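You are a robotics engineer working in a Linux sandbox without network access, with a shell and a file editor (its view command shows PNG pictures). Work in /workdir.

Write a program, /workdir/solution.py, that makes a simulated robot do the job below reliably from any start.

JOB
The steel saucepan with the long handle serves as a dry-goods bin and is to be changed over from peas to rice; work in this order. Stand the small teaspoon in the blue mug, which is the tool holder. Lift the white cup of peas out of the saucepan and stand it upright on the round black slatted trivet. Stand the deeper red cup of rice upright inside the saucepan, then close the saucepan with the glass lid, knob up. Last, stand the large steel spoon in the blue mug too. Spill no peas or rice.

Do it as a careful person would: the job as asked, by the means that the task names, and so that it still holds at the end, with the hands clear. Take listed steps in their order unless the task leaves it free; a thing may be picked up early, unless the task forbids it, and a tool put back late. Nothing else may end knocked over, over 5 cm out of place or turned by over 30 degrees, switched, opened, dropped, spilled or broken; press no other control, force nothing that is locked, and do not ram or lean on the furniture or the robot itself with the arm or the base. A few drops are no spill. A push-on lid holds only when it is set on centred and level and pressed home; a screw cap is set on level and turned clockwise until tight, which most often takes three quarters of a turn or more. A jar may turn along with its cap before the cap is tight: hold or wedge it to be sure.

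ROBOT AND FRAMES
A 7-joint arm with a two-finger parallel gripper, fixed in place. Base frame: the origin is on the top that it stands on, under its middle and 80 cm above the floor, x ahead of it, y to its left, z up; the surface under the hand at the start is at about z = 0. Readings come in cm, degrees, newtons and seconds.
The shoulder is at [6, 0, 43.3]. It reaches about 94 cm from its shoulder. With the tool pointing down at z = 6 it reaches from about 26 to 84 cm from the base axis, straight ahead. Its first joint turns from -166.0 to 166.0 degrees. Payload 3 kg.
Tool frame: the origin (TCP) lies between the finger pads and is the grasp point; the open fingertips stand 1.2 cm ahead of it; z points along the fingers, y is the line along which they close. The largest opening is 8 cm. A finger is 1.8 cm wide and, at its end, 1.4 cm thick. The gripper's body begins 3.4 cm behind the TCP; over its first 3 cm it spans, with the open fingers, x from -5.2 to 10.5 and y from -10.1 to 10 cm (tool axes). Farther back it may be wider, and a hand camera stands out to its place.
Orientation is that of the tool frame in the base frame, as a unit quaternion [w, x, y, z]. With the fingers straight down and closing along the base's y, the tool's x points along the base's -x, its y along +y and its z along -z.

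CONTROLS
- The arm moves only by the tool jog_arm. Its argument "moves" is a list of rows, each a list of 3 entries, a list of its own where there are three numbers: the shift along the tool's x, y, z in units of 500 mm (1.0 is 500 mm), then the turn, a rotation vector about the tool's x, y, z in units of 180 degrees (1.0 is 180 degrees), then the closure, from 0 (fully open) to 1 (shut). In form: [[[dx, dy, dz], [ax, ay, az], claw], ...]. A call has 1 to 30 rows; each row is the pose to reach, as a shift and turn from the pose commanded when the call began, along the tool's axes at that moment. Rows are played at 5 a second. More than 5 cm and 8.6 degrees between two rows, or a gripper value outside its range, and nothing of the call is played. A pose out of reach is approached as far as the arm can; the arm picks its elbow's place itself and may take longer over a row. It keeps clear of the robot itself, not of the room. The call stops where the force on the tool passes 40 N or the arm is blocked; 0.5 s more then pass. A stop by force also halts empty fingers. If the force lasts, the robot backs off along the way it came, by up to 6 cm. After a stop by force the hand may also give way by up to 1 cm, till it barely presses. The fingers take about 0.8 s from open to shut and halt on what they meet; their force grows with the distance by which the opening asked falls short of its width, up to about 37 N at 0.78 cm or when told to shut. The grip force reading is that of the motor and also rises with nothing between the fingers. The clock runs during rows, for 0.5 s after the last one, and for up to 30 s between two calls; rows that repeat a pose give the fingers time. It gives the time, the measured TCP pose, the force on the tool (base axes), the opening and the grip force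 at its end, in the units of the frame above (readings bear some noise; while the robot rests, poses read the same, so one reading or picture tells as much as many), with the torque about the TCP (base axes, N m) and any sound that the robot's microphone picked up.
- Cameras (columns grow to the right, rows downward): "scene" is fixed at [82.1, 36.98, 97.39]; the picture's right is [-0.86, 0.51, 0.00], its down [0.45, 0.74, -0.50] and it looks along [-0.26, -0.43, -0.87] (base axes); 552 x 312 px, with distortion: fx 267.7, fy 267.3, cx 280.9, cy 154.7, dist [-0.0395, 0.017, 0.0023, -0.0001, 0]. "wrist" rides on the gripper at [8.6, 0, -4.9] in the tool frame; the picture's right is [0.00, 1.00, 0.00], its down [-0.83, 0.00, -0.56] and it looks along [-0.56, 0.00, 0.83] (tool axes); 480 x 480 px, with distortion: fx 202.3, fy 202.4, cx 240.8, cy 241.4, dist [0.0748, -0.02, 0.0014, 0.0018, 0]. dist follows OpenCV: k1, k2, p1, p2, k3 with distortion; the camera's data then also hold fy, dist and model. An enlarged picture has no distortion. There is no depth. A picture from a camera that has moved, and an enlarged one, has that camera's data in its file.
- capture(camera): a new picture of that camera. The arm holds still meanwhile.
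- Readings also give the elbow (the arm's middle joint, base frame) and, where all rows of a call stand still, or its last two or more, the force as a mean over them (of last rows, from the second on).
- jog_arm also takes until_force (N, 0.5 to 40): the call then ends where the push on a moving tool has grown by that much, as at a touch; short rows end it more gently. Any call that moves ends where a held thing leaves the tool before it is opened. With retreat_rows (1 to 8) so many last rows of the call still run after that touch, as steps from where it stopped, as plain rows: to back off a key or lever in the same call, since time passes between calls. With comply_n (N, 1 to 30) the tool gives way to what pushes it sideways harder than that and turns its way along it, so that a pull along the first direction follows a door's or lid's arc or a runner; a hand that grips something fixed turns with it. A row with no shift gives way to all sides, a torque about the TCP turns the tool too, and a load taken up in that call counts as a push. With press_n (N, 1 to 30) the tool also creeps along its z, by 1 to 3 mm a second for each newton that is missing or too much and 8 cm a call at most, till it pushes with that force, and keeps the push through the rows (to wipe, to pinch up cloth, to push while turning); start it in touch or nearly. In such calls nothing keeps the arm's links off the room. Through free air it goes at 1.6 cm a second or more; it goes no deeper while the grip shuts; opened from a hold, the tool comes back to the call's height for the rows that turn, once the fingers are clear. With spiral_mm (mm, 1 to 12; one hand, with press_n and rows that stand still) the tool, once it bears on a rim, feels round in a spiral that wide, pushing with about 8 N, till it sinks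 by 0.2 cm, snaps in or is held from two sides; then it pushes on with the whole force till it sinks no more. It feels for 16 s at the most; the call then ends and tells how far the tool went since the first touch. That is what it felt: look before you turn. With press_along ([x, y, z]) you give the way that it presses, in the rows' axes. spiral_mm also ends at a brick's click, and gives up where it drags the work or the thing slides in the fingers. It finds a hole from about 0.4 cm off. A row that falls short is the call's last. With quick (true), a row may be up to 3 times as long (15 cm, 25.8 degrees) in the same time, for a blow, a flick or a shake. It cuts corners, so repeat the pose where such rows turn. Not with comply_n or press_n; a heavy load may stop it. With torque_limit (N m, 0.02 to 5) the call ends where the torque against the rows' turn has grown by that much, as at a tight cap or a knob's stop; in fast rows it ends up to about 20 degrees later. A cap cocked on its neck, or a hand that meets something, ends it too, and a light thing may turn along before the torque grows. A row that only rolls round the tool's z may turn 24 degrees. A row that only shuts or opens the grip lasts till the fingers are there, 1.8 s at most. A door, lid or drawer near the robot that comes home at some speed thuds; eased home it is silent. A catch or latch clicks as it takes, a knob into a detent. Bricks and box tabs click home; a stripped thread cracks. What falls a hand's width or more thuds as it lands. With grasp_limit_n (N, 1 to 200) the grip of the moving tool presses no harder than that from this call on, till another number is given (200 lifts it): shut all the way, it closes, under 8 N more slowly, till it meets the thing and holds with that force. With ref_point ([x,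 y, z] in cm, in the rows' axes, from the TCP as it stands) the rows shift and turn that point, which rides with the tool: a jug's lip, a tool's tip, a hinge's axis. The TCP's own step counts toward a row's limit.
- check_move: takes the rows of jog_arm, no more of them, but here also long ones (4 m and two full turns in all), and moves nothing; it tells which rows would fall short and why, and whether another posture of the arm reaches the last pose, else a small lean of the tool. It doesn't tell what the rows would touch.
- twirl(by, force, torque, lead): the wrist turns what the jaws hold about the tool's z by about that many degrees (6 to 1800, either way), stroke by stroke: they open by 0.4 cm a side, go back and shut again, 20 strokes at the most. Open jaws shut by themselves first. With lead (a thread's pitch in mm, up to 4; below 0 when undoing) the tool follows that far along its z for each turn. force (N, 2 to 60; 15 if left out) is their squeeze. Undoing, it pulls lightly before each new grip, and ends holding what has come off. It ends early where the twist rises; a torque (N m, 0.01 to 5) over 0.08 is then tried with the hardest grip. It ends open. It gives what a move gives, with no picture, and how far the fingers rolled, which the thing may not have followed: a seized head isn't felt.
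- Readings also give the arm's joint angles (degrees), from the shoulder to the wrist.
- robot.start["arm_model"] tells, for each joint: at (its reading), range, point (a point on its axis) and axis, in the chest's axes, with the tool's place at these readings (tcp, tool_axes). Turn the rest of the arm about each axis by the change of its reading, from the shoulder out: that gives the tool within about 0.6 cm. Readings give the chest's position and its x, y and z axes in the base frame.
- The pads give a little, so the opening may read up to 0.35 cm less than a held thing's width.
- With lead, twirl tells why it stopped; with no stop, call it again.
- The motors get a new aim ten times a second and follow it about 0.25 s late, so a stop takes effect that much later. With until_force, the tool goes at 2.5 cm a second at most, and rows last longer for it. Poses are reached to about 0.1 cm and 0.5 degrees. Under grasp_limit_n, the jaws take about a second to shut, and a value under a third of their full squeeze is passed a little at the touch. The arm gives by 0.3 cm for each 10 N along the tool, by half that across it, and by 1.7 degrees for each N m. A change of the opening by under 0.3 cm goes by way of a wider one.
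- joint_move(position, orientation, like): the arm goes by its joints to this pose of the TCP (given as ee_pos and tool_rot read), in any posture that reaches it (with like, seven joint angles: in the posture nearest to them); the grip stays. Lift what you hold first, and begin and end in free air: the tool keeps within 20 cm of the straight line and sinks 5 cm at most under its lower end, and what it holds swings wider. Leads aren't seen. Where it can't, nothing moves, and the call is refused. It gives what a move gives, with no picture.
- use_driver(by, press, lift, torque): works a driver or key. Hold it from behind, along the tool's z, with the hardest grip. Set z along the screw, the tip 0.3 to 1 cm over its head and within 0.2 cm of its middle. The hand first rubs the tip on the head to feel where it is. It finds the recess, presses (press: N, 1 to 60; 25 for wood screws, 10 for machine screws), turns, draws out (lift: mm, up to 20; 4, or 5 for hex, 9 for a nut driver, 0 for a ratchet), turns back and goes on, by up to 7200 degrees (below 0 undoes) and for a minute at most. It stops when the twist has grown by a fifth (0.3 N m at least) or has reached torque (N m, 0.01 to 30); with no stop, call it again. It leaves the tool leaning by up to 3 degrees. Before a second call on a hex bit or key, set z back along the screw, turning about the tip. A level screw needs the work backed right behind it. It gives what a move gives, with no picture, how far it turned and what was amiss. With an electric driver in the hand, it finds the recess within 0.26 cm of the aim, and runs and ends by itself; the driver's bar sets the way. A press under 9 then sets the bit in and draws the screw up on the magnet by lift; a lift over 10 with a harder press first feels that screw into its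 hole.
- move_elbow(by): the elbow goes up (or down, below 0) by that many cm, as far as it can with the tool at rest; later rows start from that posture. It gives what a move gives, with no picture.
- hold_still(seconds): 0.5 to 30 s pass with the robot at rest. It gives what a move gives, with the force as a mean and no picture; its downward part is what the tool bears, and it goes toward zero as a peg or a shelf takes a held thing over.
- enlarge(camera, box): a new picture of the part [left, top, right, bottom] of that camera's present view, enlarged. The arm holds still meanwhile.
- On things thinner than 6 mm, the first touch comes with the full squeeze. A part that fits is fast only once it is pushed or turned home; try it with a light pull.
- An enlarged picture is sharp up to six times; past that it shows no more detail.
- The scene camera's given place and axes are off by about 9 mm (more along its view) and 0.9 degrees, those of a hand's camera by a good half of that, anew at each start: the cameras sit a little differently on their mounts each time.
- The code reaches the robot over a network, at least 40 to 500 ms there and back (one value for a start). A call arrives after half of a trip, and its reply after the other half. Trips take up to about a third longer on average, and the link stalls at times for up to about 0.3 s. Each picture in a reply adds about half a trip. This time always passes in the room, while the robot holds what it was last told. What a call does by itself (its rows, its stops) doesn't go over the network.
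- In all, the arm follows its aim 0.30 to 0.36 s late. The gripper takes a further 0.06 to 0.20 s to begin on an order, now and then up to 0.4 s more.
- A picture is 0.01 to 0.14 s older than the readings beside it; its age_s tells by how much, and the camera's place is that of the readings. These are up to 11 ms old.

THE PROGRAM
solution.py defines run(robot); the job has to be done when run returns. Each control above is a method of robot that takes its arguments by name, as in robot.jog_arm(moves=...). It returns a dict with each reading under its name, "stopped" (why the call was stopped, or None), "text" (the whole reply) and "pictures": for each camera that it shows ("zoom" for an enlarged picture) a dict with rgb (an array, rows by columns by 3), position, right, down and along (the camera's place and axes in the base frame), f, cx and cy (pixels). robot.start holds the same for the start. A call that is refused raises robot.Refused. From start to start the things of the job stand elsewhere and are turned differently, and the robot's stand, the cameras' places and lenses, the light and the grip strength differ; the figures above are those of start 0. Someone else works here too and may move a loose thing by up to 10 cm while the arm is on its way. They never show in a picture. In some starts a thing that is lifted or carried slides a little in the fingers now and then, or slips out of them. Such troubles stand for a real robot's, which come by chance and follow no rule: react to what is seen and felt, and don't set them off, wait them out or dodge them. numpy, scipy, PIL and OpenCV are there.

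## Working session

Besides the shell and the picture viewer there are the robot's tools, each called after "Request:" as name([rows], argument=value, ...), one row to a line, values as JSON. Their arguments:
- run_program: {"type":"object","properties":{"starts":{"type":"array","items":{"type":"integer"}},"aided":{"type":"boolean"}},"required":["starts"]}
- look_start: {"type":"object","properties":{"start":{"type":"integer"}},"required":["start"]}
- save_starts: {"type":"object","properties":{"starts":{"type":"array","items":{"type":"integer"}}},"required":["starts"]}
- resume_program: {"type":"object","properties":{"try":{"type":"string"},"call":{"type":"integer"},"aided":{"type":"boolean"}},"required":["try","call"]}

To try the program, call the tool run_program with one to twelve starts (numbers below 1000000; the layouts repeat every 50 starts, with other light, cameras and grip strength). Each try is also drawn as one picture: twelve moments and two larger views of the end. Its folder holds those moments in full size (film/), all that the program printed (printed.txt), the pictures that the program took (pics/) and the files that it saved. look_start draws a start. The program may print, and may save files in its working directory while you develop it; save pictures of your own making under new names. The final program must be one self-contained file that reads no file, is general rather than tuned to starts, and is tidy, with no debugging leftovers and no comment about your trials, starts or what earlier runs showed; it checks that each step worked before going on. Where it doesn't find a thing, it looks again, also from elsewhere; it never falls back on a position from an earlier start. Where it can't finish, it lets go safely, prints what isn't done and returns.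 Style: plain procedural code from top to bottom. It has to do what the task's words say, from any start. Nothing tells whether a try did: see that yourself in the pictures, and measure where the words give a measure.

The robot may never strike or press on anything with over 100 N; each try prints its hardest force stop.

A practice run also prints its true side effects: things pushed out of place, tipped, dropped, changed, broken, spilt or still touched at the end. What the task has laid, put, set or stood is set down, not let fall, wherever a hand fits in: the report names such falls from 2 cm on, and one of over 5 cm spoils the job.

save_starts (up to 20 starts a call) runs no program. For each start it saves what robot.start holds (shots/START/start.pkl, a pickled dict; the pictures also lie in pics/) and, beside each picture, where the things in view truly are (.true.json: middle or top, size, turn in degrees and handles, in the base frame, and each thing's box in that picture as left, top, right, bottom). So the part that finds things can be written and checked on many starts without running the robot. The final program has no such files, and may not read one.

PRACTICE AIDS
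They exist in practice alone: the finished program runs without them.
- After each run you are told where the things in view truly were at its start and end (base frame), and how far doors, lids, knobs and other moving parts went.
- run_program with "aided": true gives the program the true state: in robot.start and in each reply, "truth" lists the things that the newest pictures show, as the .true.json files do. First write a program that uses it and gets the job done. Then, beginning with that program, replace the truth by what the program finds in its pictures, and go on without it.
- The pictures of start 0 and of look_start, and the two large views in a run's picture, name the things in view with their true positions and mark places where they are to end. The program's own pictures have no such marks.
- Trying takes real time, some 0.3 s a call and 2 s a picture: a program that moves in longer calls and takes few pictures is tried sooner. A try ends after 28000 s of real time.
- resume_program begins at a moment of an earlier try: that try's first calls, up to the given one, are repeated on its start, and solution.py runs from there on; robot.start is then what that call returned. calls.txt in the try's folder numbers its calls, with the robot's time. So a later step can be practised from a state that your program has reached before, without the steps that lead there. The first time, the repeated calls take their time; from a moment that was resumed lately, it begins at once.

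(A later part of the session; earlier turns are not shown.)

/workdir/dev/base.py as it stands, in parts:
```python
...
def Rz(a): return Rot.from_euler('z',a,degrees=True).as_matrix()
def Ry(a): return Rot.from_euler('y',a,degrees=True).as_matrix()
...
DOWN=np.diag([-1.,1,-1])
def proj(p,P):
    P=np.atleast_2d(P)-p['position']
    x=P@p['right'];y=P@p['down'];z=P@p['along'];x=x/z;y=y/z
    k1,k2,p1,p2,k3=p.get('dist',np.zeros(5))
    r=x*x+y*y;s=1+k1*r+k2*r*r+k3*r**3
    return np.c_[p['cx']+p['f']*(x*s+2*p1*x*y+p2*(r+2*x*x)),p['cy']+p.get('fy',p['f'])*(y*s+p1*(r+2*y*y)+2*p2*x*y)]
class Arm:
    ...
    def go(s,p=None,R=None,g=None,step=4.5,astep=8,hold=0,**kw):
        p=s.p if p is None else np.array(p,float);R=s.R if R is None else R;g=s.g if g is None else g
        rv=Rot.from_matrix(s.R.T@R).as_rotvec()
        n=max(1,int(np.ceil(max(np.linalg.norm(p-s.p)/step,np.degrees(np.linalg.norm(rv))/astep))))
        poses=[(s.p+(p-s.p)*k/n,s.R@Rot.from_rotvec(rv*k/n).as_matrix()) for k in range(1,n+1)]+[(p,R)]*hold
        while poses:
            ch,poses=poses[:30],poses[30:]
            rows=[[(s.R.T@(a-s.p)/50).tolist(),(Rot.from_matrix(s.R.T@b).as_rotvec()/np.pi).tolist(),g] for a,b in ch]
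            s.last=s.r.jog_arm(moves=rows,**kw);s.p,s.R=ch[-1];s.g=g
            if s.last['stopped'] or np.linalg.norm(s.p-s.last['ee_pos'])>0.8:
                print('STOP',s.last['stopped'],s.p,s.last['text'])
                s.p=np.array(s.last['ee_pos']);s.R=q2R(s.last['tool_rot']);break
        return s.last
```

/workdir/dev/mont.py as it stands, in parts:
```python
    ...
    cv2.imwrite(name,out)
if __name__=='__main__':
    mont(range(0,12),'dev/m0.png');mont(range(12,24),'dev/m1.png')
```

```bash
cd /workdir/runs/004_start1; ls . pics film; cut -c1-260 printed.txt | head -100; cat calls.txt | cut -c1-150| head -20
```

```text
.:
calls.txt
film
film.png
pics
printed.txt
solution.py

film:
00_0s.png
01_7s.png
02_7s.png
03_13s.png
04_13s.png
05_18s.png
06_18s.png
07_24s.png
08_24s.png
09_30s.png
10_30s.png
11_34s.png

pics:
000_scene.json
000_scene.png
000_wrist.json
000_wrist.png
001_zoom.json
001_zoom.png
002_zoom.json
002_zoom.png
003_zoom.json
003_zoom.png
004_zoom.json
004_zoom.png
005_zoom.json
005_zoom.png
009_wrist.json
009_wrist.png
011_wrist.json
011_wrist.png
012_zoom.json
012_zoom.png
047_wrist.json
047_wrist.png
050_wrist.json
050_wrist.png
052_wrist.json
052_wrist.png
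dict_keys(['stopped', 'text', 'time_s', 'ee_pos', 'tool_rot', 'contact_force', 'ft_torque', 'grip_width', 'finger_force', 'joint angles', 'elbow', 'chest position', 'chest axes', 'truth', 'pictures', 'arm_model'])
saucepan lid {'position': array([68.72, 66.03, 69.66]), 'right': array([-0.9932,  0.1165,  0.    ]), 'down': array([ 0.0686,  0.585 , -0.8081]), 'along': array([-0.0941, -0.8026, -0.589 ]), 'f': 1593.9, 'cx': 804.3, 'cy': -141.7, 'age_s': 0.092, 'rgb': (315, 5
spoon {'position': array([68.72, 66.03, 69.66]), 'right': array([-0.9932,  0.1165,  0.    ]), 'down': array([ 0.0686,  0.585 , -0.8081]), 'along': array([-0.0941, -0.8026, -0.589 ]), 'f': 1602.2, 'cx': 240.0, 'cy': -173.6, 'age_s': 0.12, 'rgb': (315, 552, 3)}
mug {'position': array([68.72, 66.03, 69.66]), 'right': array([-0.9932,  0.1165,  0.    ]), 'down': array([ 0.0686,  0.585 , -0.8081]), 'along': array([-0.0941, -0.8026, -0.589 ]), 'f': 1602.2, 'cx': 522.9, 'cy': 144.6, 'age_s': 0.09, 'rgb': (315, 552, 3)}
saucepan {'position': array([68.72, 66.03, 69.66]), 'right': array([-0.9932,  0.1165,  0.    ]), 'down': array([ 0.0686,  0.585 , -0.8081]), 'along': array([-0.0941, -0.8026, -0.589 ]), 'f': 1605.5, 'cx': 267.7, 'cy': 203.2, 'age_s': 0.128, 'rgb': (315, 552, 3
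aluminium pot {'position': array([68.72, 66.03, 69.66]), 'right': array([-0.9932,  0.1165,  0.    ]), 'down': array([ 0.0686,  0.585 , -0.8081]), 'along': array([-0.0941, -0.8026, -0.589 ]), 'f': 1575.9, 'cx': -252.8, 'cy': 487.3, 'age_s': 0.129, 'rgb': (315, 
3.85 times; it has an f, cx and cy of its own
time_s: 4.7
ee_pos: [50.23, -10.02, 34.9]
tool_rot: [-0.001, 0.0, 1.0, 0.0]
contact_force: [-1.1, -0.1, -0.6]
ft_torque: [-0.01, 0.01, 0.04]
grip_width: 8.01
finger_force: 0.0
joint angles: [14.5, -10.7, -27.2, 142.6, -6.7, 47.2, -7.7]
elbow: [8.44, -3.44, 75.8]
joints allow a turn about the tool's z of: [130.0, -240.0]
chest position: [-0.01, -0.01, 43.31]
chest axes: [[1.0, 0.0001, 0.0], [-0.0001, 1.0, 0.0], [0.0, 0.0, 1.0]] dict_keys(['stopped', 'text', 'time_s', 'ee_pos', 'tool_rot', 'contact_force', 'ft_torque', 'grip_width', 'finger_force', 'joint angles', 'elbow', "joints allow a turn about the tool's z of
time_s: 7.2
ee_pos: [71.8, 0.09, 20.1]
tool_rot: [0.084, -0.001, 0.996, -0.002]
contact_force: [0.2, -0.7, 0.3]
ft_torque: [-0.02, -0.03, -0.02]
grip_width: 8.01
finger_force: 0.0
joint angles: [15.7, 34.7, -15.6, 109.8, 17.4, 27.8, -11.5]
elbow: [30.13, 4.52, 64.74]
joints allow a turn about the tool's z of: [150.0, -240.0]
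chest position: [-0.01, -0.01, 43.31]
chest axes: [[1.0, 0.0, 0.0], [0.0, 1.0, 0.0], [0.0, 0.0, 1.0]]
time_s: 9.5
ee_pos: [77.92, 4.96, 11.95]
tool_rot: [0.256, -0.001, 0.967, 0.0]
contact_force: [0.2, 1.5, 0.8]
ft_torque: [-0.03, 0.02, -0.02]
grip_width: 8.01
finger_force: 0.0
joint angles: [11.3, 52.2, -4.5, 101.1, 23.7, -2.8, -14.5]
elbow: [35.26, 5.41, 56.29]
joints allow a turn about the tool's z of: [170.0, -270.0]
chest position: [-0.01, -0.01, 43.31]
chest axes: [[1.0, 0.0001, 0.0], [-0.0001, 1.0, 0.0], [0.0, 0.0, 1.0]]
{'position': array([67.98,  4.94, 11.79]), 'right': array([-2.e-03,  1.e+00,  9.e-04]), 'down': array([4.368e-01, 1.000e-04, 8.995e-01]), 'along': array([ 0.8995,  0.0022, -0.4368]), 'f': 493.7, 'cx': 242.4, 'cy': 290.1, 'age_s': 0.045, 'rgb': (480, 480, 3)}
88 30 every row is in reach
88 40 every row is in reach
88 47 every row is in reach
88 55 every row is in reach
88 65 every row is in reach
90 30 every row is in reach
90 40 every row is in reach
90 47 every row is in reach
90 55 every row is in reach
90 65 would fall short: row 1 (row 1: joint 2 at its end (1 is at the shoulder); short by 0.5 cm and 1.0 degrees; no clear posture reaches the last pose from here)
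91 30 every row is in reach
91 40 every row is in reach
91 47 every row is in reach
91 55 every row is in reach
91 65 would fall short: row 1 (row 1: joint 2 at its end (1 is at the shoulder); short by 1.1 cm and 2.0 degrees; no clear posture reaches the last pose from here)
92 30 would fall short: row 1 (row 1: the arm is stretched; short by 0.4 cm and 0.0 degrees; no clear posture reaches the last pose from here)
92 40 every row is in reach
92 47 every row is in reach
92 55 would fall short: row 1 (row 1: joint 2 at its end (1 is at the shoulder); short by 0.4 cm and 0.0 degrees; no clear posture reaches the last pose from here)
92 65 would fall short: row 1 (row 1: joint 2 at its end (1 is at the shoulder); short by 1.8 cm and 4.0 degrees; no clear posture reaches the last pose from here)
93 30 would fall short: row 1 (row 1: the arm is stretched; short by 1.5 cm and 0.0 degrees; no clear posture reaches the last pose from here)
93 40 would fall short: row 1 (row 1: the arm is stretched; short by 0.7 cm and 0.0 degrees; no clear posture reaches the last pose from here)
93 47 would fall short: row 1 (row 1: joint 2 at its end (1 is at the shoulder); short by 0.6 cm and 1.0 degrees; no clear posture reaches the last pose from here)
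93 55 would fall short: row 1 (row 1: joint 2 at its end (1 is at the shoulder); short by 1.2 cm and 2.0 degrees; no clear posture reaches the last pose from here)
93 65 would fall short: row 1 (row 1: joint 2 at its end (1 is at the shoulder); short by 2.4 cm and 5.0 degrees; no clear posture reaches the last pose from here)
94 30 would fall short: row 1 (row 1: the arm is stretched; short by 2.4 cm and 0.0 degrees; no clear posture reaches the last pose from here)
94 40 would fall short: row 1 (row 1: joint 2 at its end (1 is at the shoulder); short by 1.6 cm and 1.0 degrees; no clear posture reaches the last pose from here)
94 47 would fall short: row 1 (row 1: joint 2 at its end (1 is at the shoulder); short by 1.5 cm and 1.0 degrees; no clear posture reaches the last pose from here)
94 55 would fall short: row 1 (row 1: joint 2 at its end (1 is at the shoulder); short by 2.0 cm and 3.0 degrees; no clear posture reaches the last pose from here)
94 65 would fall short: row 1 (row 1: joint 2 at its end (1 is at the shoulder); short by 3.2 cm and 6.0 degrees; no clear posture reaches the last pose from here)
{'stopped': None, 'text': 'would fall short: row 1 (row 1: joint 2 at its end (1 is at the shoulder); short by 3.2 cm and 6.0 degrees; no clear posture reaches the last pose from here)', 'would fall short': 'row 1 (row 1: joint 2 at its end (1 is at the should
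time_s: 32.9
ee_pos: [59.9, 5.21, 15.29]
tool_rot: [-0.001, 0.002, 1.0, 0.0]
contact_force: [0.3, -0.2, -1.3]
mean force: [0.01, 0.1, 0.08]
ft_torque: [-0.01, 0.0, -0.02]
grip_width: 0.0
finger_force: 26.3
joint angles: [17.7, 28.1, -11.0, 127.7, 12.2, 25.1, -2.9]
elbow: [27.47, 5.28, 67.31]
joints allow a turn about the tool's z of: [150.0, -250.0]
chest position: [-0.01, -0.01, 43.31]
chest axes: [[1.0, 0.0, 0.0], [0.0, 1.0, 0.0], [0.0, 0.0, 1.0]]
1 0.3 s enlarge
2 0.9 s enlarge
3 1.6 s enlarge
4 2.2 s enlarge
5 2.9 s enlarge
6 4.7 s jog_arm
7 7.2 s jog_arm
8 7.6 s capture
9 9.5 s jog_arm
10 10.0 s capture
11 10.6 s enlarge
12 11.2 s check_move
13 11.7 s check_move
14 12.1 s check_move
15 12.5 s check_move
16 13.0 s check_move
17 13.4 s check_move
18 13.8 s check_move
19 14.2 s check_move
20 14.7 s check_move
```

```bash
cd /workdir; cat > dev/tile.py <<'E'
import sys,cv2,numpy as np,os
def tile(files,out,cols=3,scale=1.0,label=True):
    ims=[]
    for f in files:
        im=cv2.imread(f) if isinstance(f,str) else f
        if scale!=1: im=cv2.resize(im,None,fx=scale,fy=scale,interpolation=cv2.INTER_AREA if scale<1 else cv2.INTER_CUBIC)
        if label and isinstance(f,str): cv2.putText(im,os.path.basename(f)[:-4],(3,14),0,0.45,(0,255,255),1)
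        ims.append(im)
    H=max(i.shape[0] for i in ims);W=max(i.shape[1] for i in ims)
    rows=(len(ims)+cols-1)//cols
    o=np.zeros((rows*H,cols*W,3),np.uint8)
    for k,im in enumerate(ims): o[k//cols*H:k//cols*H+im.shape[0],k%cols*W:k%cols*W+im.shape[1]]=im
    cv2.imwrite(out,o)
if __name__=='__main__':
    tile(sys.argv[4:],sys.argv[1],int(sys.argv[2]),float(sys.argv[3]))
E
P=runs/004_start1/pics; python3 dev/tile.py dev/a.png 3 1 $P/00[1-5]_zoom.png;  python3 dev/tile.py dev/b.png 3 1 $P/009_wrist.png $P/011_wrist.png $P/012_zoom.png $P/047_wrist.png $P/050_wrist.png $P/052_wrist.png
```

```text
(no output)
```

View /workdir/dev/a.png

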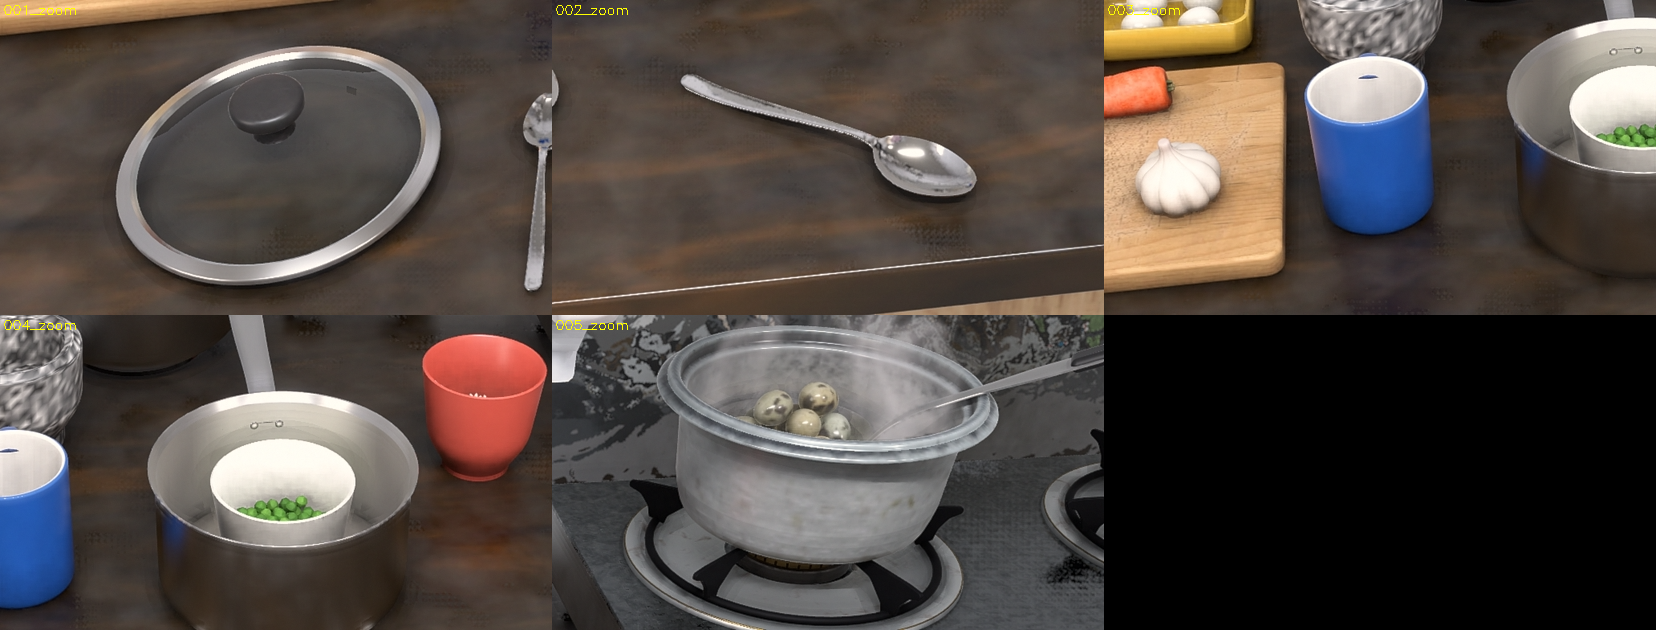

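View /workdir/dev/b.png

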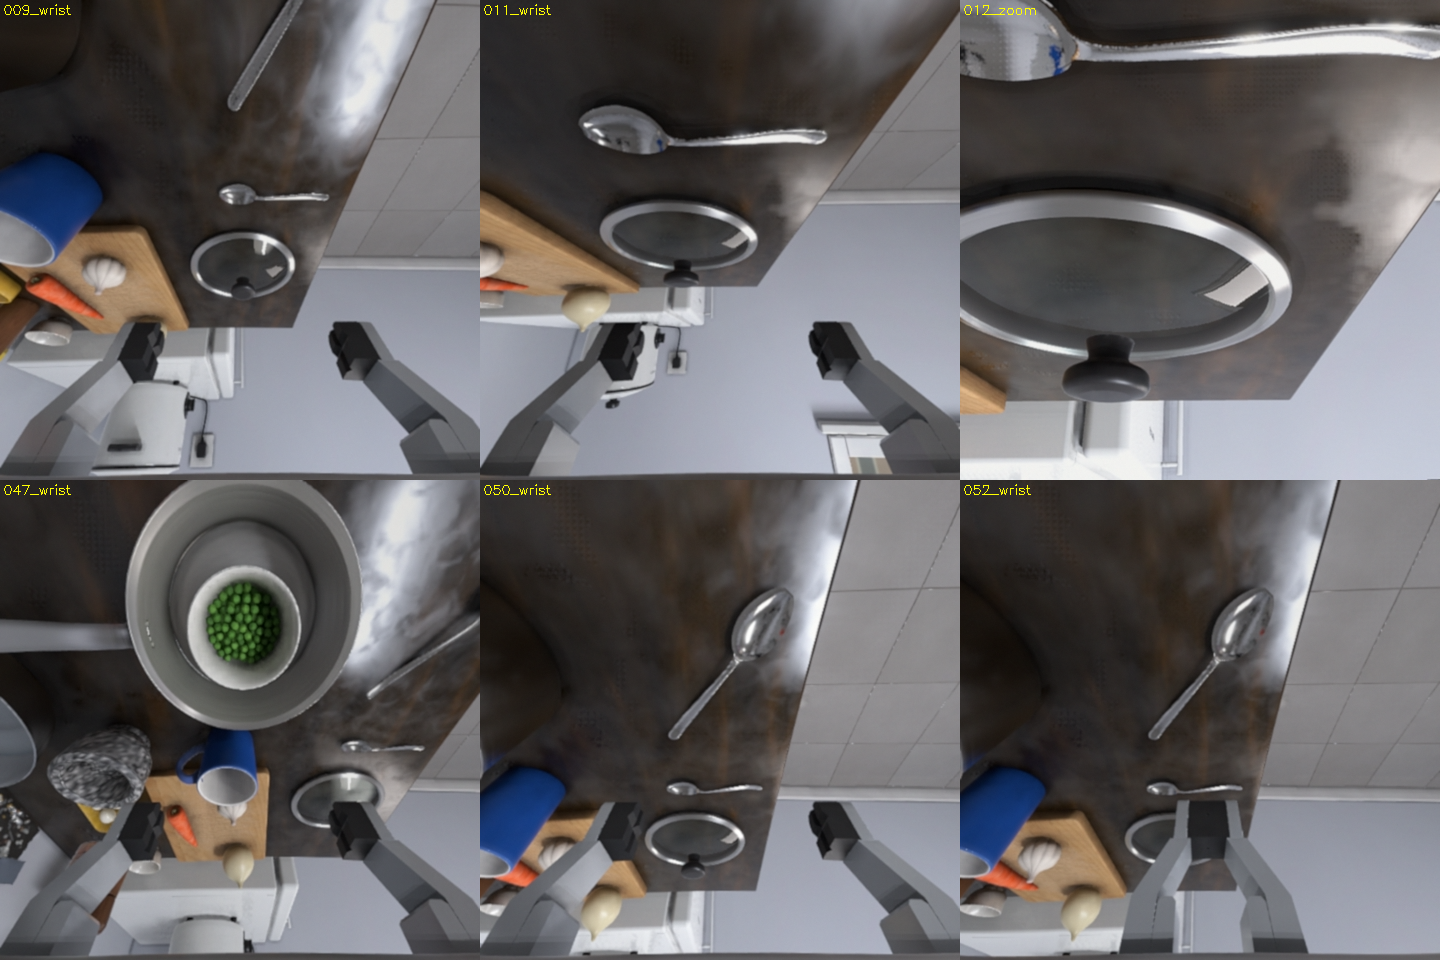

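```bash
cd /workdir
cat dev/base.py > solution.py; cat >> solution.py <<'E'
def run(robot):
    A=Arm(robot)
    seen={}
    def note(r):
        for t in r['truth']: seen[t['name']]=t
    A.go([55,0,55])
    for a in [-30,-60,-90,-120,-150]:
        A.go(Rz(a)@np.array([50,0,55.]),Rz(a)@DOWN);note(robot.capture(camera='wrist'))
    for a in [-120,-90,-60,-30,0]:
        A.go(Rz(a)@np.array([50,0,55.]),Rz(a)@DOWN)
    note(robot.capture(camera='wrist'))
    for n,t in seen.items(): print(n,t['centre'],t['size'] if 'size' in t else '',t.get('yaw'))
    # side view of the lid
    A.go([68,3,25],Ry(-30)@DOWN)
    A.go([72,3,9],Ry(-40)@DOWN)
    p=robot.capture(camera='wrist')['pictures']['wrist']
    L=np.array(seen['saucepan lid']['centre'])
    u,v=proj(p,L)[0]
    robot.enlarge(camera='wrist',box=[int(u-90),int(v-90),int(u+90),int(v+90)])
    u,v=proj(p,[L[0]-2,L[1]+9,1])[0]
    robot.enlarge(camera='wrist',box=[int(u-40),int(v-40),int(u+40),int(v+40)])
E
```

```text
(no output)
```

Request:
run_program(starts=[15], aided=true)

```text
start 15: the program ran to its end; ended at 27 s after 22 calls; force stops 0; side effects: none; picture: runs/005_start15/film.png
truly, at the start (base frame, cm): teaspoon middle [54.9, 0.2, 0.7], turned -4.0 degrees; mug middle [64.0, -19.5, 4.8], turned 83.0 degrees; cup of peas middle [47.0, -19.0, 4.3], turned 180.0 degrees; trivet middle [26.8, 6.0, 0.9], turned 91.0 degrees; cup of rice middle [29.4, -23.8, 4.3], turned -30.0 degrees; saucepan middle [47.0, -27.3, 4.9], turned -90.0 degrees; saucepan lid middle [85.4, 3.1, 2.9], turned -76.0 degrees; spoon middle [56.6, 9.0, 0.9], turned -7.0 degrees
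truly, at the end (base frame, cm): teaspoon middle [54.9, 0.2, 0.7], turned -4.0 degrees; mug middle [64.0, -19.5, 4.8], turned 83.0 degrees; cup of peas middle [47.0, -19.0, 4.3], turned 180.0 degrees; trivet middle [26.8, 6.0, 0.9], turned 91.0 degrees; cup of rice middle [29.4, -23.8, 4.3], turned -30.0 degrees; saucepan middle [47.0, -27.3, 4.9], turned -90.0 degrees; saucepan lid middle [90.2, -1.0, 2.9], turned -76.0 degrees; spoon middle [56.6, 9.0, 0.9], turned -7.0 degrees; garlic bulb middle [78.0, -21.0, 4.4], turned -160.0 degrees; wooden board middle [88.0, -25.0, 0.9], turned -178.0 degrees; onion middle [98.0, -20.0, 5.7], turned 180.0 degrees; carrot middle [88.0, -31.0, 3.4], turned -172.0 degrees; mortar middle [65.0, -38.0, 4.3], turned 180.0 degrees
teaspoon [54.9, 0.2, 0.7] [14.0, 2.9, 1.4] -4.0
mug [64.0, -19.5, 4.8] [11.6, 7.8, 9.5] 83.0
cup of peas [47.0, -19.0, 4.3] [9.6, 9.4, 7.5] 180.0
trivet [26.8, 6.0, 0.9] [18.0, 18.0, 1.8] 91.0
cup of rice [29.4, -23.8, 4.3] [9.0, 8.8, 8.5] -30.0
saucepan [47.0, -27.3, 4.9] [34.4, 17.8, 9.7] -90.0
saucepan lid [85.4, 3.1, 2.9] [18.0, 18.0, 5.8] -76.0
spoon [56.6, 9.0, 0.9] [18.9, 3.9, 1.8] -7.0
quail egg [2.8, -46.3, 20.3] [3.4, 2.7, 2.7] -171.0
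skimmer [-3.7, -38.5, 24.2] [35.7, 12.6, 15.5] 149.0
aluminium pot [5.0, -41.5, 18.4] [25.0, 25.0, 11.2] 180.0
lid [-55.0, -16.0, 13.1] [2.7, 2.7, 1.1] 170.0
```

```bash
cd /workdir; P=runs/005_start15/pics; ls $P | grep png | tr '\n' ' '; python3 dev/tile.py dev/a.png 3 1 $(ls $P/*.png | tail -n +3)
```

```text
000_scene.png 000_wrist.png 003_wrist.png 006_wrist.png 008_wrist.png 010_wrist.png 013_wrist.png 020_wrist.png 024_wrist.png 025_zoom.png 026_zoom.png 
```

View /workdir/dev/a.png

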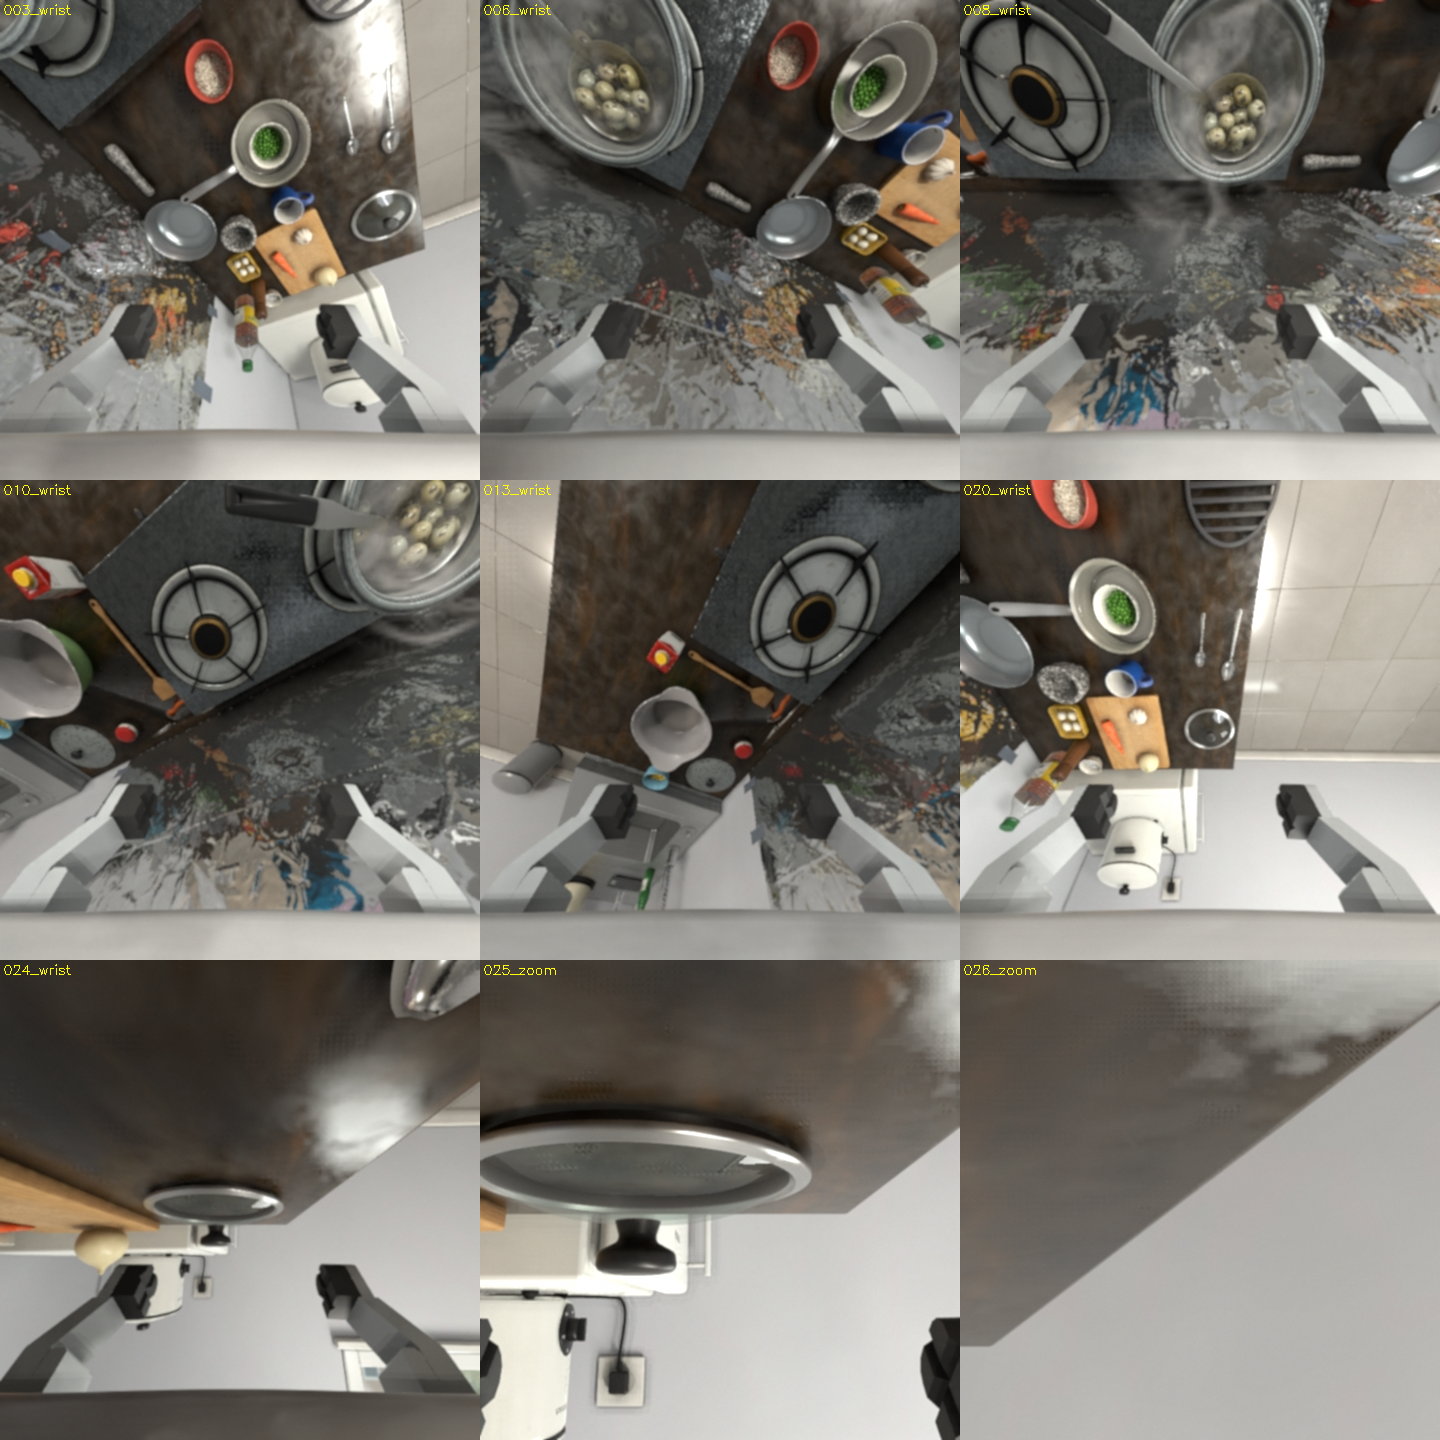

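```bash
cd /workdir
cat dev/base.py > solution.py; cat >> solution.py <<'E'
def run(robot):
    A=Arm(robot)
    seen={}
    def note(r):
        for t in r['truth']: seen[t['name']]=t
        return r
    A.go([50,0,45])
    A.go([60,0,25],Rz(45)@DOWN)
    sc=robot.start['pictures']['scene']
    u,v=proj(sc,A.p+[0,0,8])[0]
    robot.enlarge(camera='scene',box=[int(u-70),int(v-45),int(u+70),int(v+45)])
    A.go([60,0,25],Rz(-45)@DOWN)
    robot.enlarge(camera='scene',box=[int(u-70),int(v-45),int(u+70),int(v+45)])
    A.go([45,0,55],DOWN)
    for a in [-30,-60,-90,-115]:
        A.go(Rz(a)@np.array([45,0,55.]),Rz(a)@DOWN)
    note(robot.capture(camera='wrist'))
    A.go([-17,-30,45],Rz(-90)@Ry(15)@DOWN)
    note(robot.capture(camera='wrist'))
    r=A.go([-17,-26,30],Rz(-90)@Ry(10)@DOWN)
    print(r['text'])
    note(robot.capture(camera='wrist'))
    robot.capture(camera='scene')
    for n,t in seen.items(): print(n,t['centre'],t['size'] if 'size' in t else '',t.get('yaw'),t.get('tilt'),t.get('foot_top_z'),t.get('handles'))
E
```

```text
(no output)
```

Request:
run_program(starts=[2], aided=true)

```text
start 2: the program ran to its end; ended at 23 s after 16 calls; force stops 0; side effects: none; picture: runs/006_start2/film.png
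truly, at the start (base frame, cm): teaspoon middle [85.3, 1.9, 0.7], turned 6.0 degrees; mug middle [92.5, -19.9, 4.8], turned -86.0 degrees; cup of peas middle [77.0, -19.0, 4.3], turned 180.0 degrees; trivet middle [45.6, 5.2, 0.9], turned 26.0 degrees; cup of rice middle [60.0, -20.8, 4.3], turned -166.0 degrees; saucepan middle [77.0, -27.4, 4.9], turned -90.0 degrees; saucepan lid middle [119.1, -0.5, 2.9], turned 90.0 degrees; spoon middle [80.0, -6.5, 0.9], turned 2.0 degrees
truly, at the end (base frame, cm): teaspoon middle [85.3, 1.9, 0.7], turned 6.0 degrees; mug middle [92.5, -19.9, 4.8], turned -86.0 degrees; cup of peas middle [77.0, -19.0, 4.3], turned 180.0 degrees; trivet middle [45.6, 5.2, 0.9], turned 26.0 degrees; cup of rice middle [60.0, -20.8, 4.3], turned -166.0 degrees; saucepan middle [77.0, -27.4, 4.9], turned -90.0 degrees; saucepan lid middle [119.1, -0.5, 2.9], turned 90.0 degrees; spoon middle [80.0, -6.5, 0.9], turned 2.0 degrees; lid middle [-25.0, -16.0, 13.1], turned 170.0 degrees; single cream carton middle [-25.0, -16.0, 6.7], turned 170.0 degrees; burner cap middle [-1.8, -41.5, 10.8], turned 180.0 degrees; pan support middle [-2.8, -42.2, 11.0], turned -144.0 degrees; right burner knob middle [-1.8, -18.9, 5.1], turned to 0.0 degrees (shut 0.0, open 160.0); wooden spatula middle [-25.0, -36.0, 0.6], turned -92.0 degrees; green casserole middle [-45.0, -26.5, 6.6], turned -168.0 degrees
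truly, parts that move: left burner knob turns from 0 (shut) to 160 (open) degrees: 0 at the start, 0 to 0 on the way, 0 at the end; right burner knob turns from 0 (shut) to 160 (open) degrees: 0 at the start, 0 to 0 on the way, 0 at the end
STOP None [-17. -26.  30.] time_s: 22.3
ee_pos: [-17.05, -27.13, 34.78]
tool_rot: [-0.071, 0.705, 0.702, 0.07]
contact_force: [-0.1, 0.1, -0.5]
ft_torque: [-0.01, -0.03, -0.03]
grip_width: 8.0
finger_force: 0.0
joint angles: [-37.3, -97.2, -67.5, 144.9, -71.3, 119.6, 20.5]
elbow: [-23.78, 13.26, 42.53]
out of reach, approached as far as the arm can: row 3 (row 3: the arm would meet the robot's body; short by 1.0 cm and 0.0 degrees)
joints allow a turn about the tool's z of: [0.0, -230.0]
chest position: [-0.03, -0.0, 43.3]
chest axes: [[1.0, 0.0, 0.0], [0.0, 1.0, 0.0], [0.0, 0.0, 1.0]]
time_s: 22.3
ee_pos: [-17.05, -27.13, 34.78]
tool_rot: [-0.071, 0.705, 0.702, 0.07]
contact_force: [-0.1, 0.1, -0.5]
ft_torque: [-0.01, -0.03, -0.03]
grip_width: 8.0
finger_force: 0.0
joint angles: [-37.3, -97.2, -67.5, 144.9, -71.3, 119.6, 20.5]
elbow: [-23.78, 13.26, 42.53]
out of reach, approached as far as the arm can: row 3 (row 3: the arm would meet the robot's body; short by 1.0 cm and 0.0 degrees)
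joints allow a turn about the tool's z of: [0.0, -230.0]
chest position: [-0.03, -0.0, 43.3]
chest axes: [[1.0, 0.0, 0.0], [0.0, 1.0, 0.0], [0.0, 0.0, 1.0]]
teaspoon [85.3, 1.9, 0.7] [14.0, 2.9, 1.4] 6.0 0 [0.0, 1.4] [[83.4, 1.7, 0.7]]
mug [92.5, -19.9, 4.8] [11.6, 7.8, 9.5] -86.0 0 [0.0, 9.5] [[92.9, -25.3, 5.6]]
cup of peas [77.0, -19.0, 4.3] [9.6, 9.4, 7.5] 180.0 0 [0.5, 8.0] None
trivet [45.6, 5.2, 0.9] [18.0, 18.0, 1.8] 26.0 0 [0.0, 1.8] None
cup of rice [60.0, -20.8, 4.3] [9.0, 8.8, 8.5] -166.0 0 [0.0, 8.5] None
saucepan [77.0, -27.4, 4.9] [34.4, 17.8, 9.7] -90.0 0 [0.0, 9.7] [[77.0, -38.3, 8.5]]
saucepan lid [119.1, -0.5, 2.9] [18.0, 18.0, 5.8] 90.0 0 [0.0, 5.8] [[119.1, -0.5, 5.2]]
spoon [80.0, -6.5, 0.9] [18.9, 3.9, 1.8] 2.0 0 [0.0, 1.8] [[77.4, -6.6, 0.8]]
lid [-25.0, -16.0, 13.1] [2.7, 2.7, 1.1] 170.0 0 [12.6, 13.7] None
burner cap [-1.8, -41.5, 10.8] [8.6, 8.6, 1.2] 180.0 0 [10.2, 11.4] None
pan support [-2.8, -42.2, 11.0] [25.4, 26.7, 3.5] -144.0 0 [9.3, 12.8] None
single cream carton [-25.0, -16.0, 6.7] [5.7, 5.7, 13.3] 170.0 0 [0.0, 13.3] None
right burner knob [-1.8, -18.9, 5.1]  None None None [[-1.8, -18.1, 5.1]]
wooden spatula [-25.0, -36.0, 0.6] [29.7, 5.7, 1.1] -92.0 0 [0.0, 1.1] [[-24.8, -29.9, 0.6]]
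green casserole [-45.0, -26.5, 6.6] [31.6, 23.0, 13.1] -168.0 0 [0.0, 13.1] [[-31.3, -23.6, 12.0], [-58.7, -29.4, 12.0]]
```

```bash
cd /workdir; P=runs/006_start2/pics; python3 dev/tile.py dev/a.png 3 1 $(ls $P/*.png | tail -n +3)
```

```text
(no output)
```

View /workdir/dev/a.png

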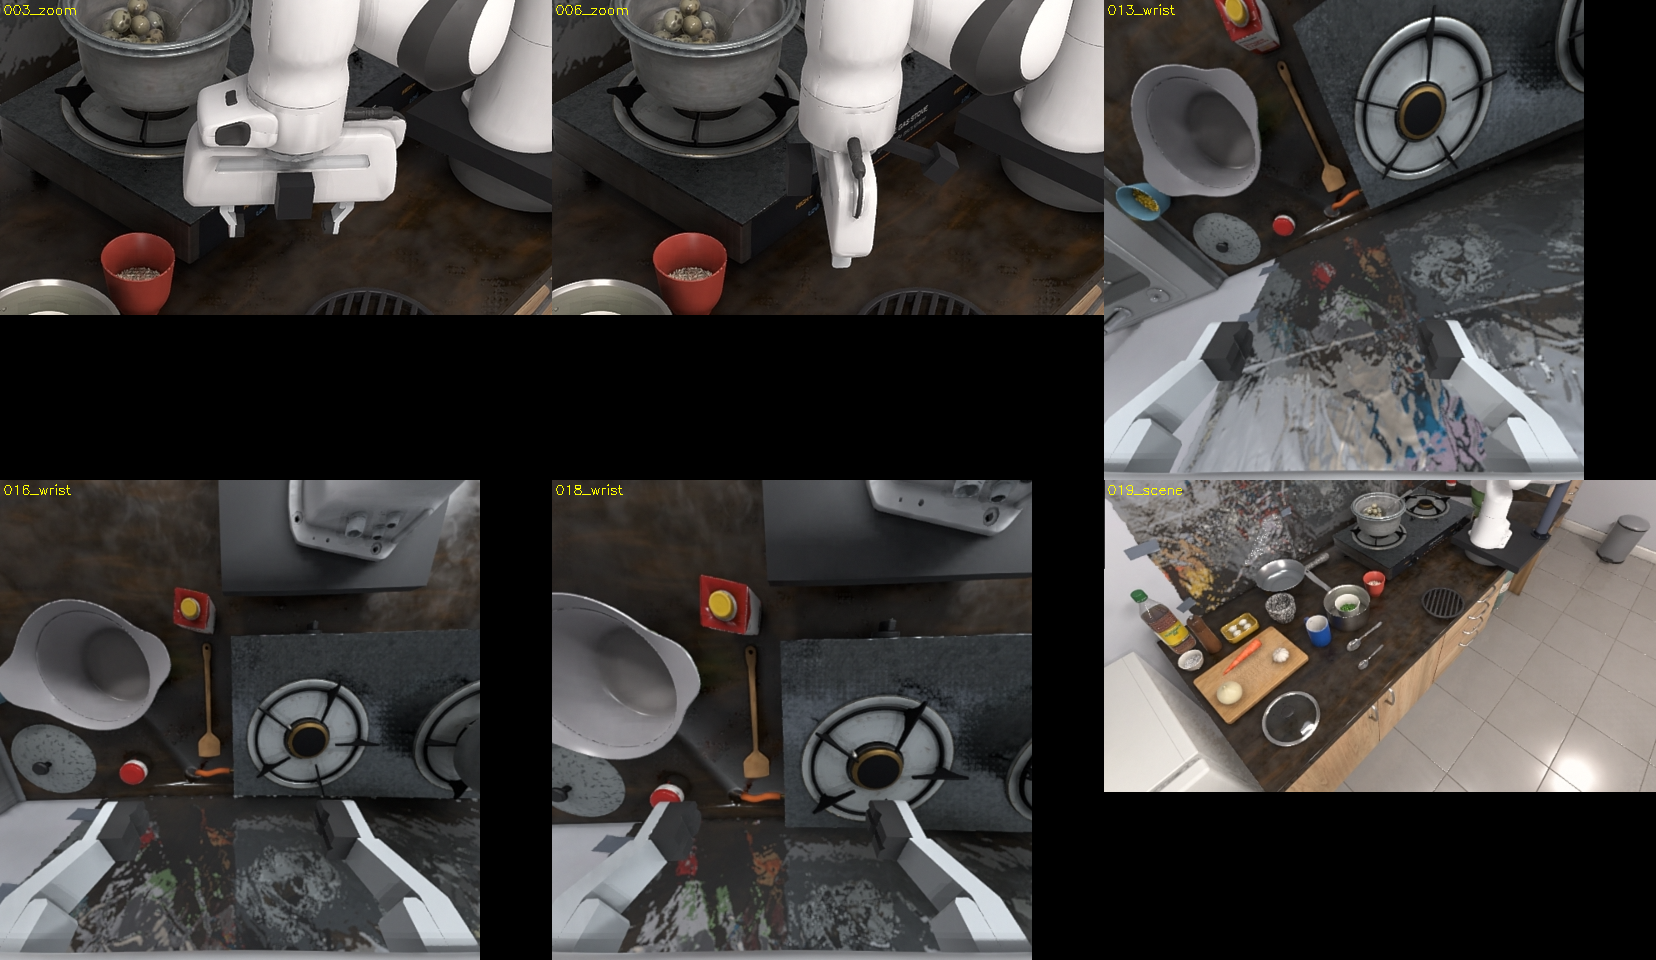

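View /workdir/runs/006_start2/film.png

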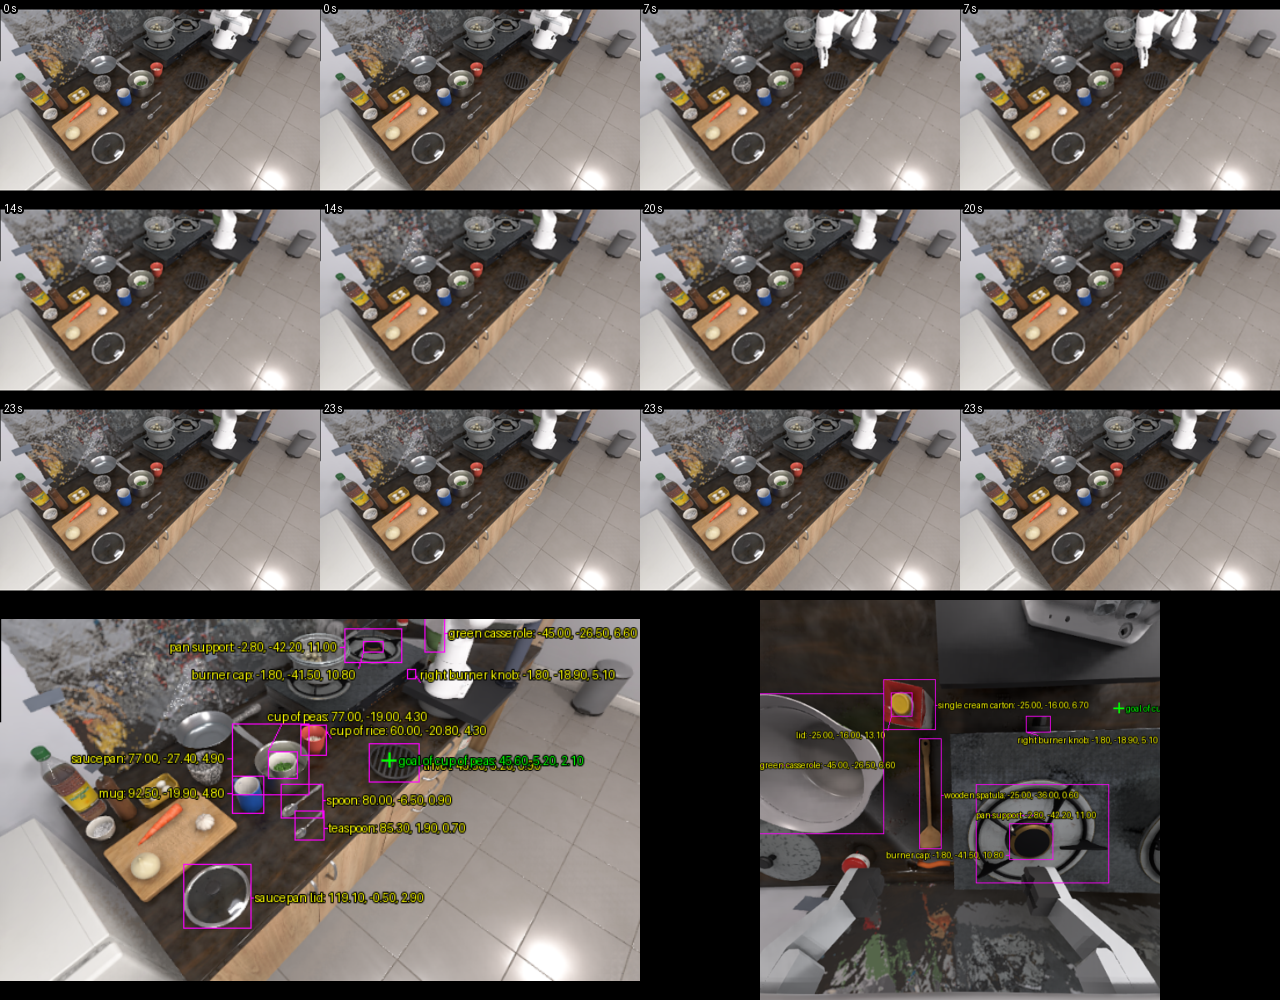

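```bash
cd /workdir
cat dev/base.py > solution.py; cat >> solution.py <<'E'
def run(robot):
    A=Arm(robot)
    def lid():
        for t in A.last.get('truth',[]):
            if t['name']=='saucepan lid': return np.array(t['centre'])
    A.go([60,0,35]);R=Ry(-40)@Rz(90)@DOWN
    A.go([65,0,30],Rz(90)@DOWN);A.go([70,0,25],Rz(179)@DOWN)
    R=Ry(-35)@Rz(179.9)@DOWN
    L=lid();print(L)
    A.go([L[0]-9,L[1],12],R,g=1,hold=3)
    A.last=robot.capture(camera='wrist');L=lid();print(L)
    # lowest edge of the fingertips
    off=min([R@np.array([s*0.9,0,1.2]) for s in (1,-1)],key=lambda v:v[2]);print('off',off)
    def probe(r,z0):
        e=np.array([L[0]-r,L[1],z0]);A.go(e-off)
        out=A.go(e-off-[0,0,3.0],step=0.12,until_force=2)
        print('r',r,'edge',np.round(np.array(out['ee_pos'])+off-[L[0],L[1],0],2),out['contact_force'],lid())
        z=out['ee_pos'][2]+off[2]
        A.go(A.p+[0,0,1.5]);return z
    z=0
    for r in [11,9.2,8.8,8.4,8.0,7.6,7.2,6.8,6.2,5.5,4.5,3.5]:
        z=probe(r,max(z+1.2,1.6 if r>10 else 2.2))
    for r,dz in [(5.5,0.2),(8.2,0.2)]:
        L=lid()
        probe(r,4);A.go(A.p-[0,0,1.5+dz],hold=2);print(A.last['text'])
        A.go(A.p-[3,0,0],step=0.5,hold=2);print('dragged',A.last['text'],lid())
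        A.go(A.p+[0,0,3])
E
sed -i "s/print('STOP',s.last\['stopped'\],s.p,s.last\['text'\])/print('STOP',s.last['stopped'])/" solution.py dev/base.py
```

```text
(no output)
```

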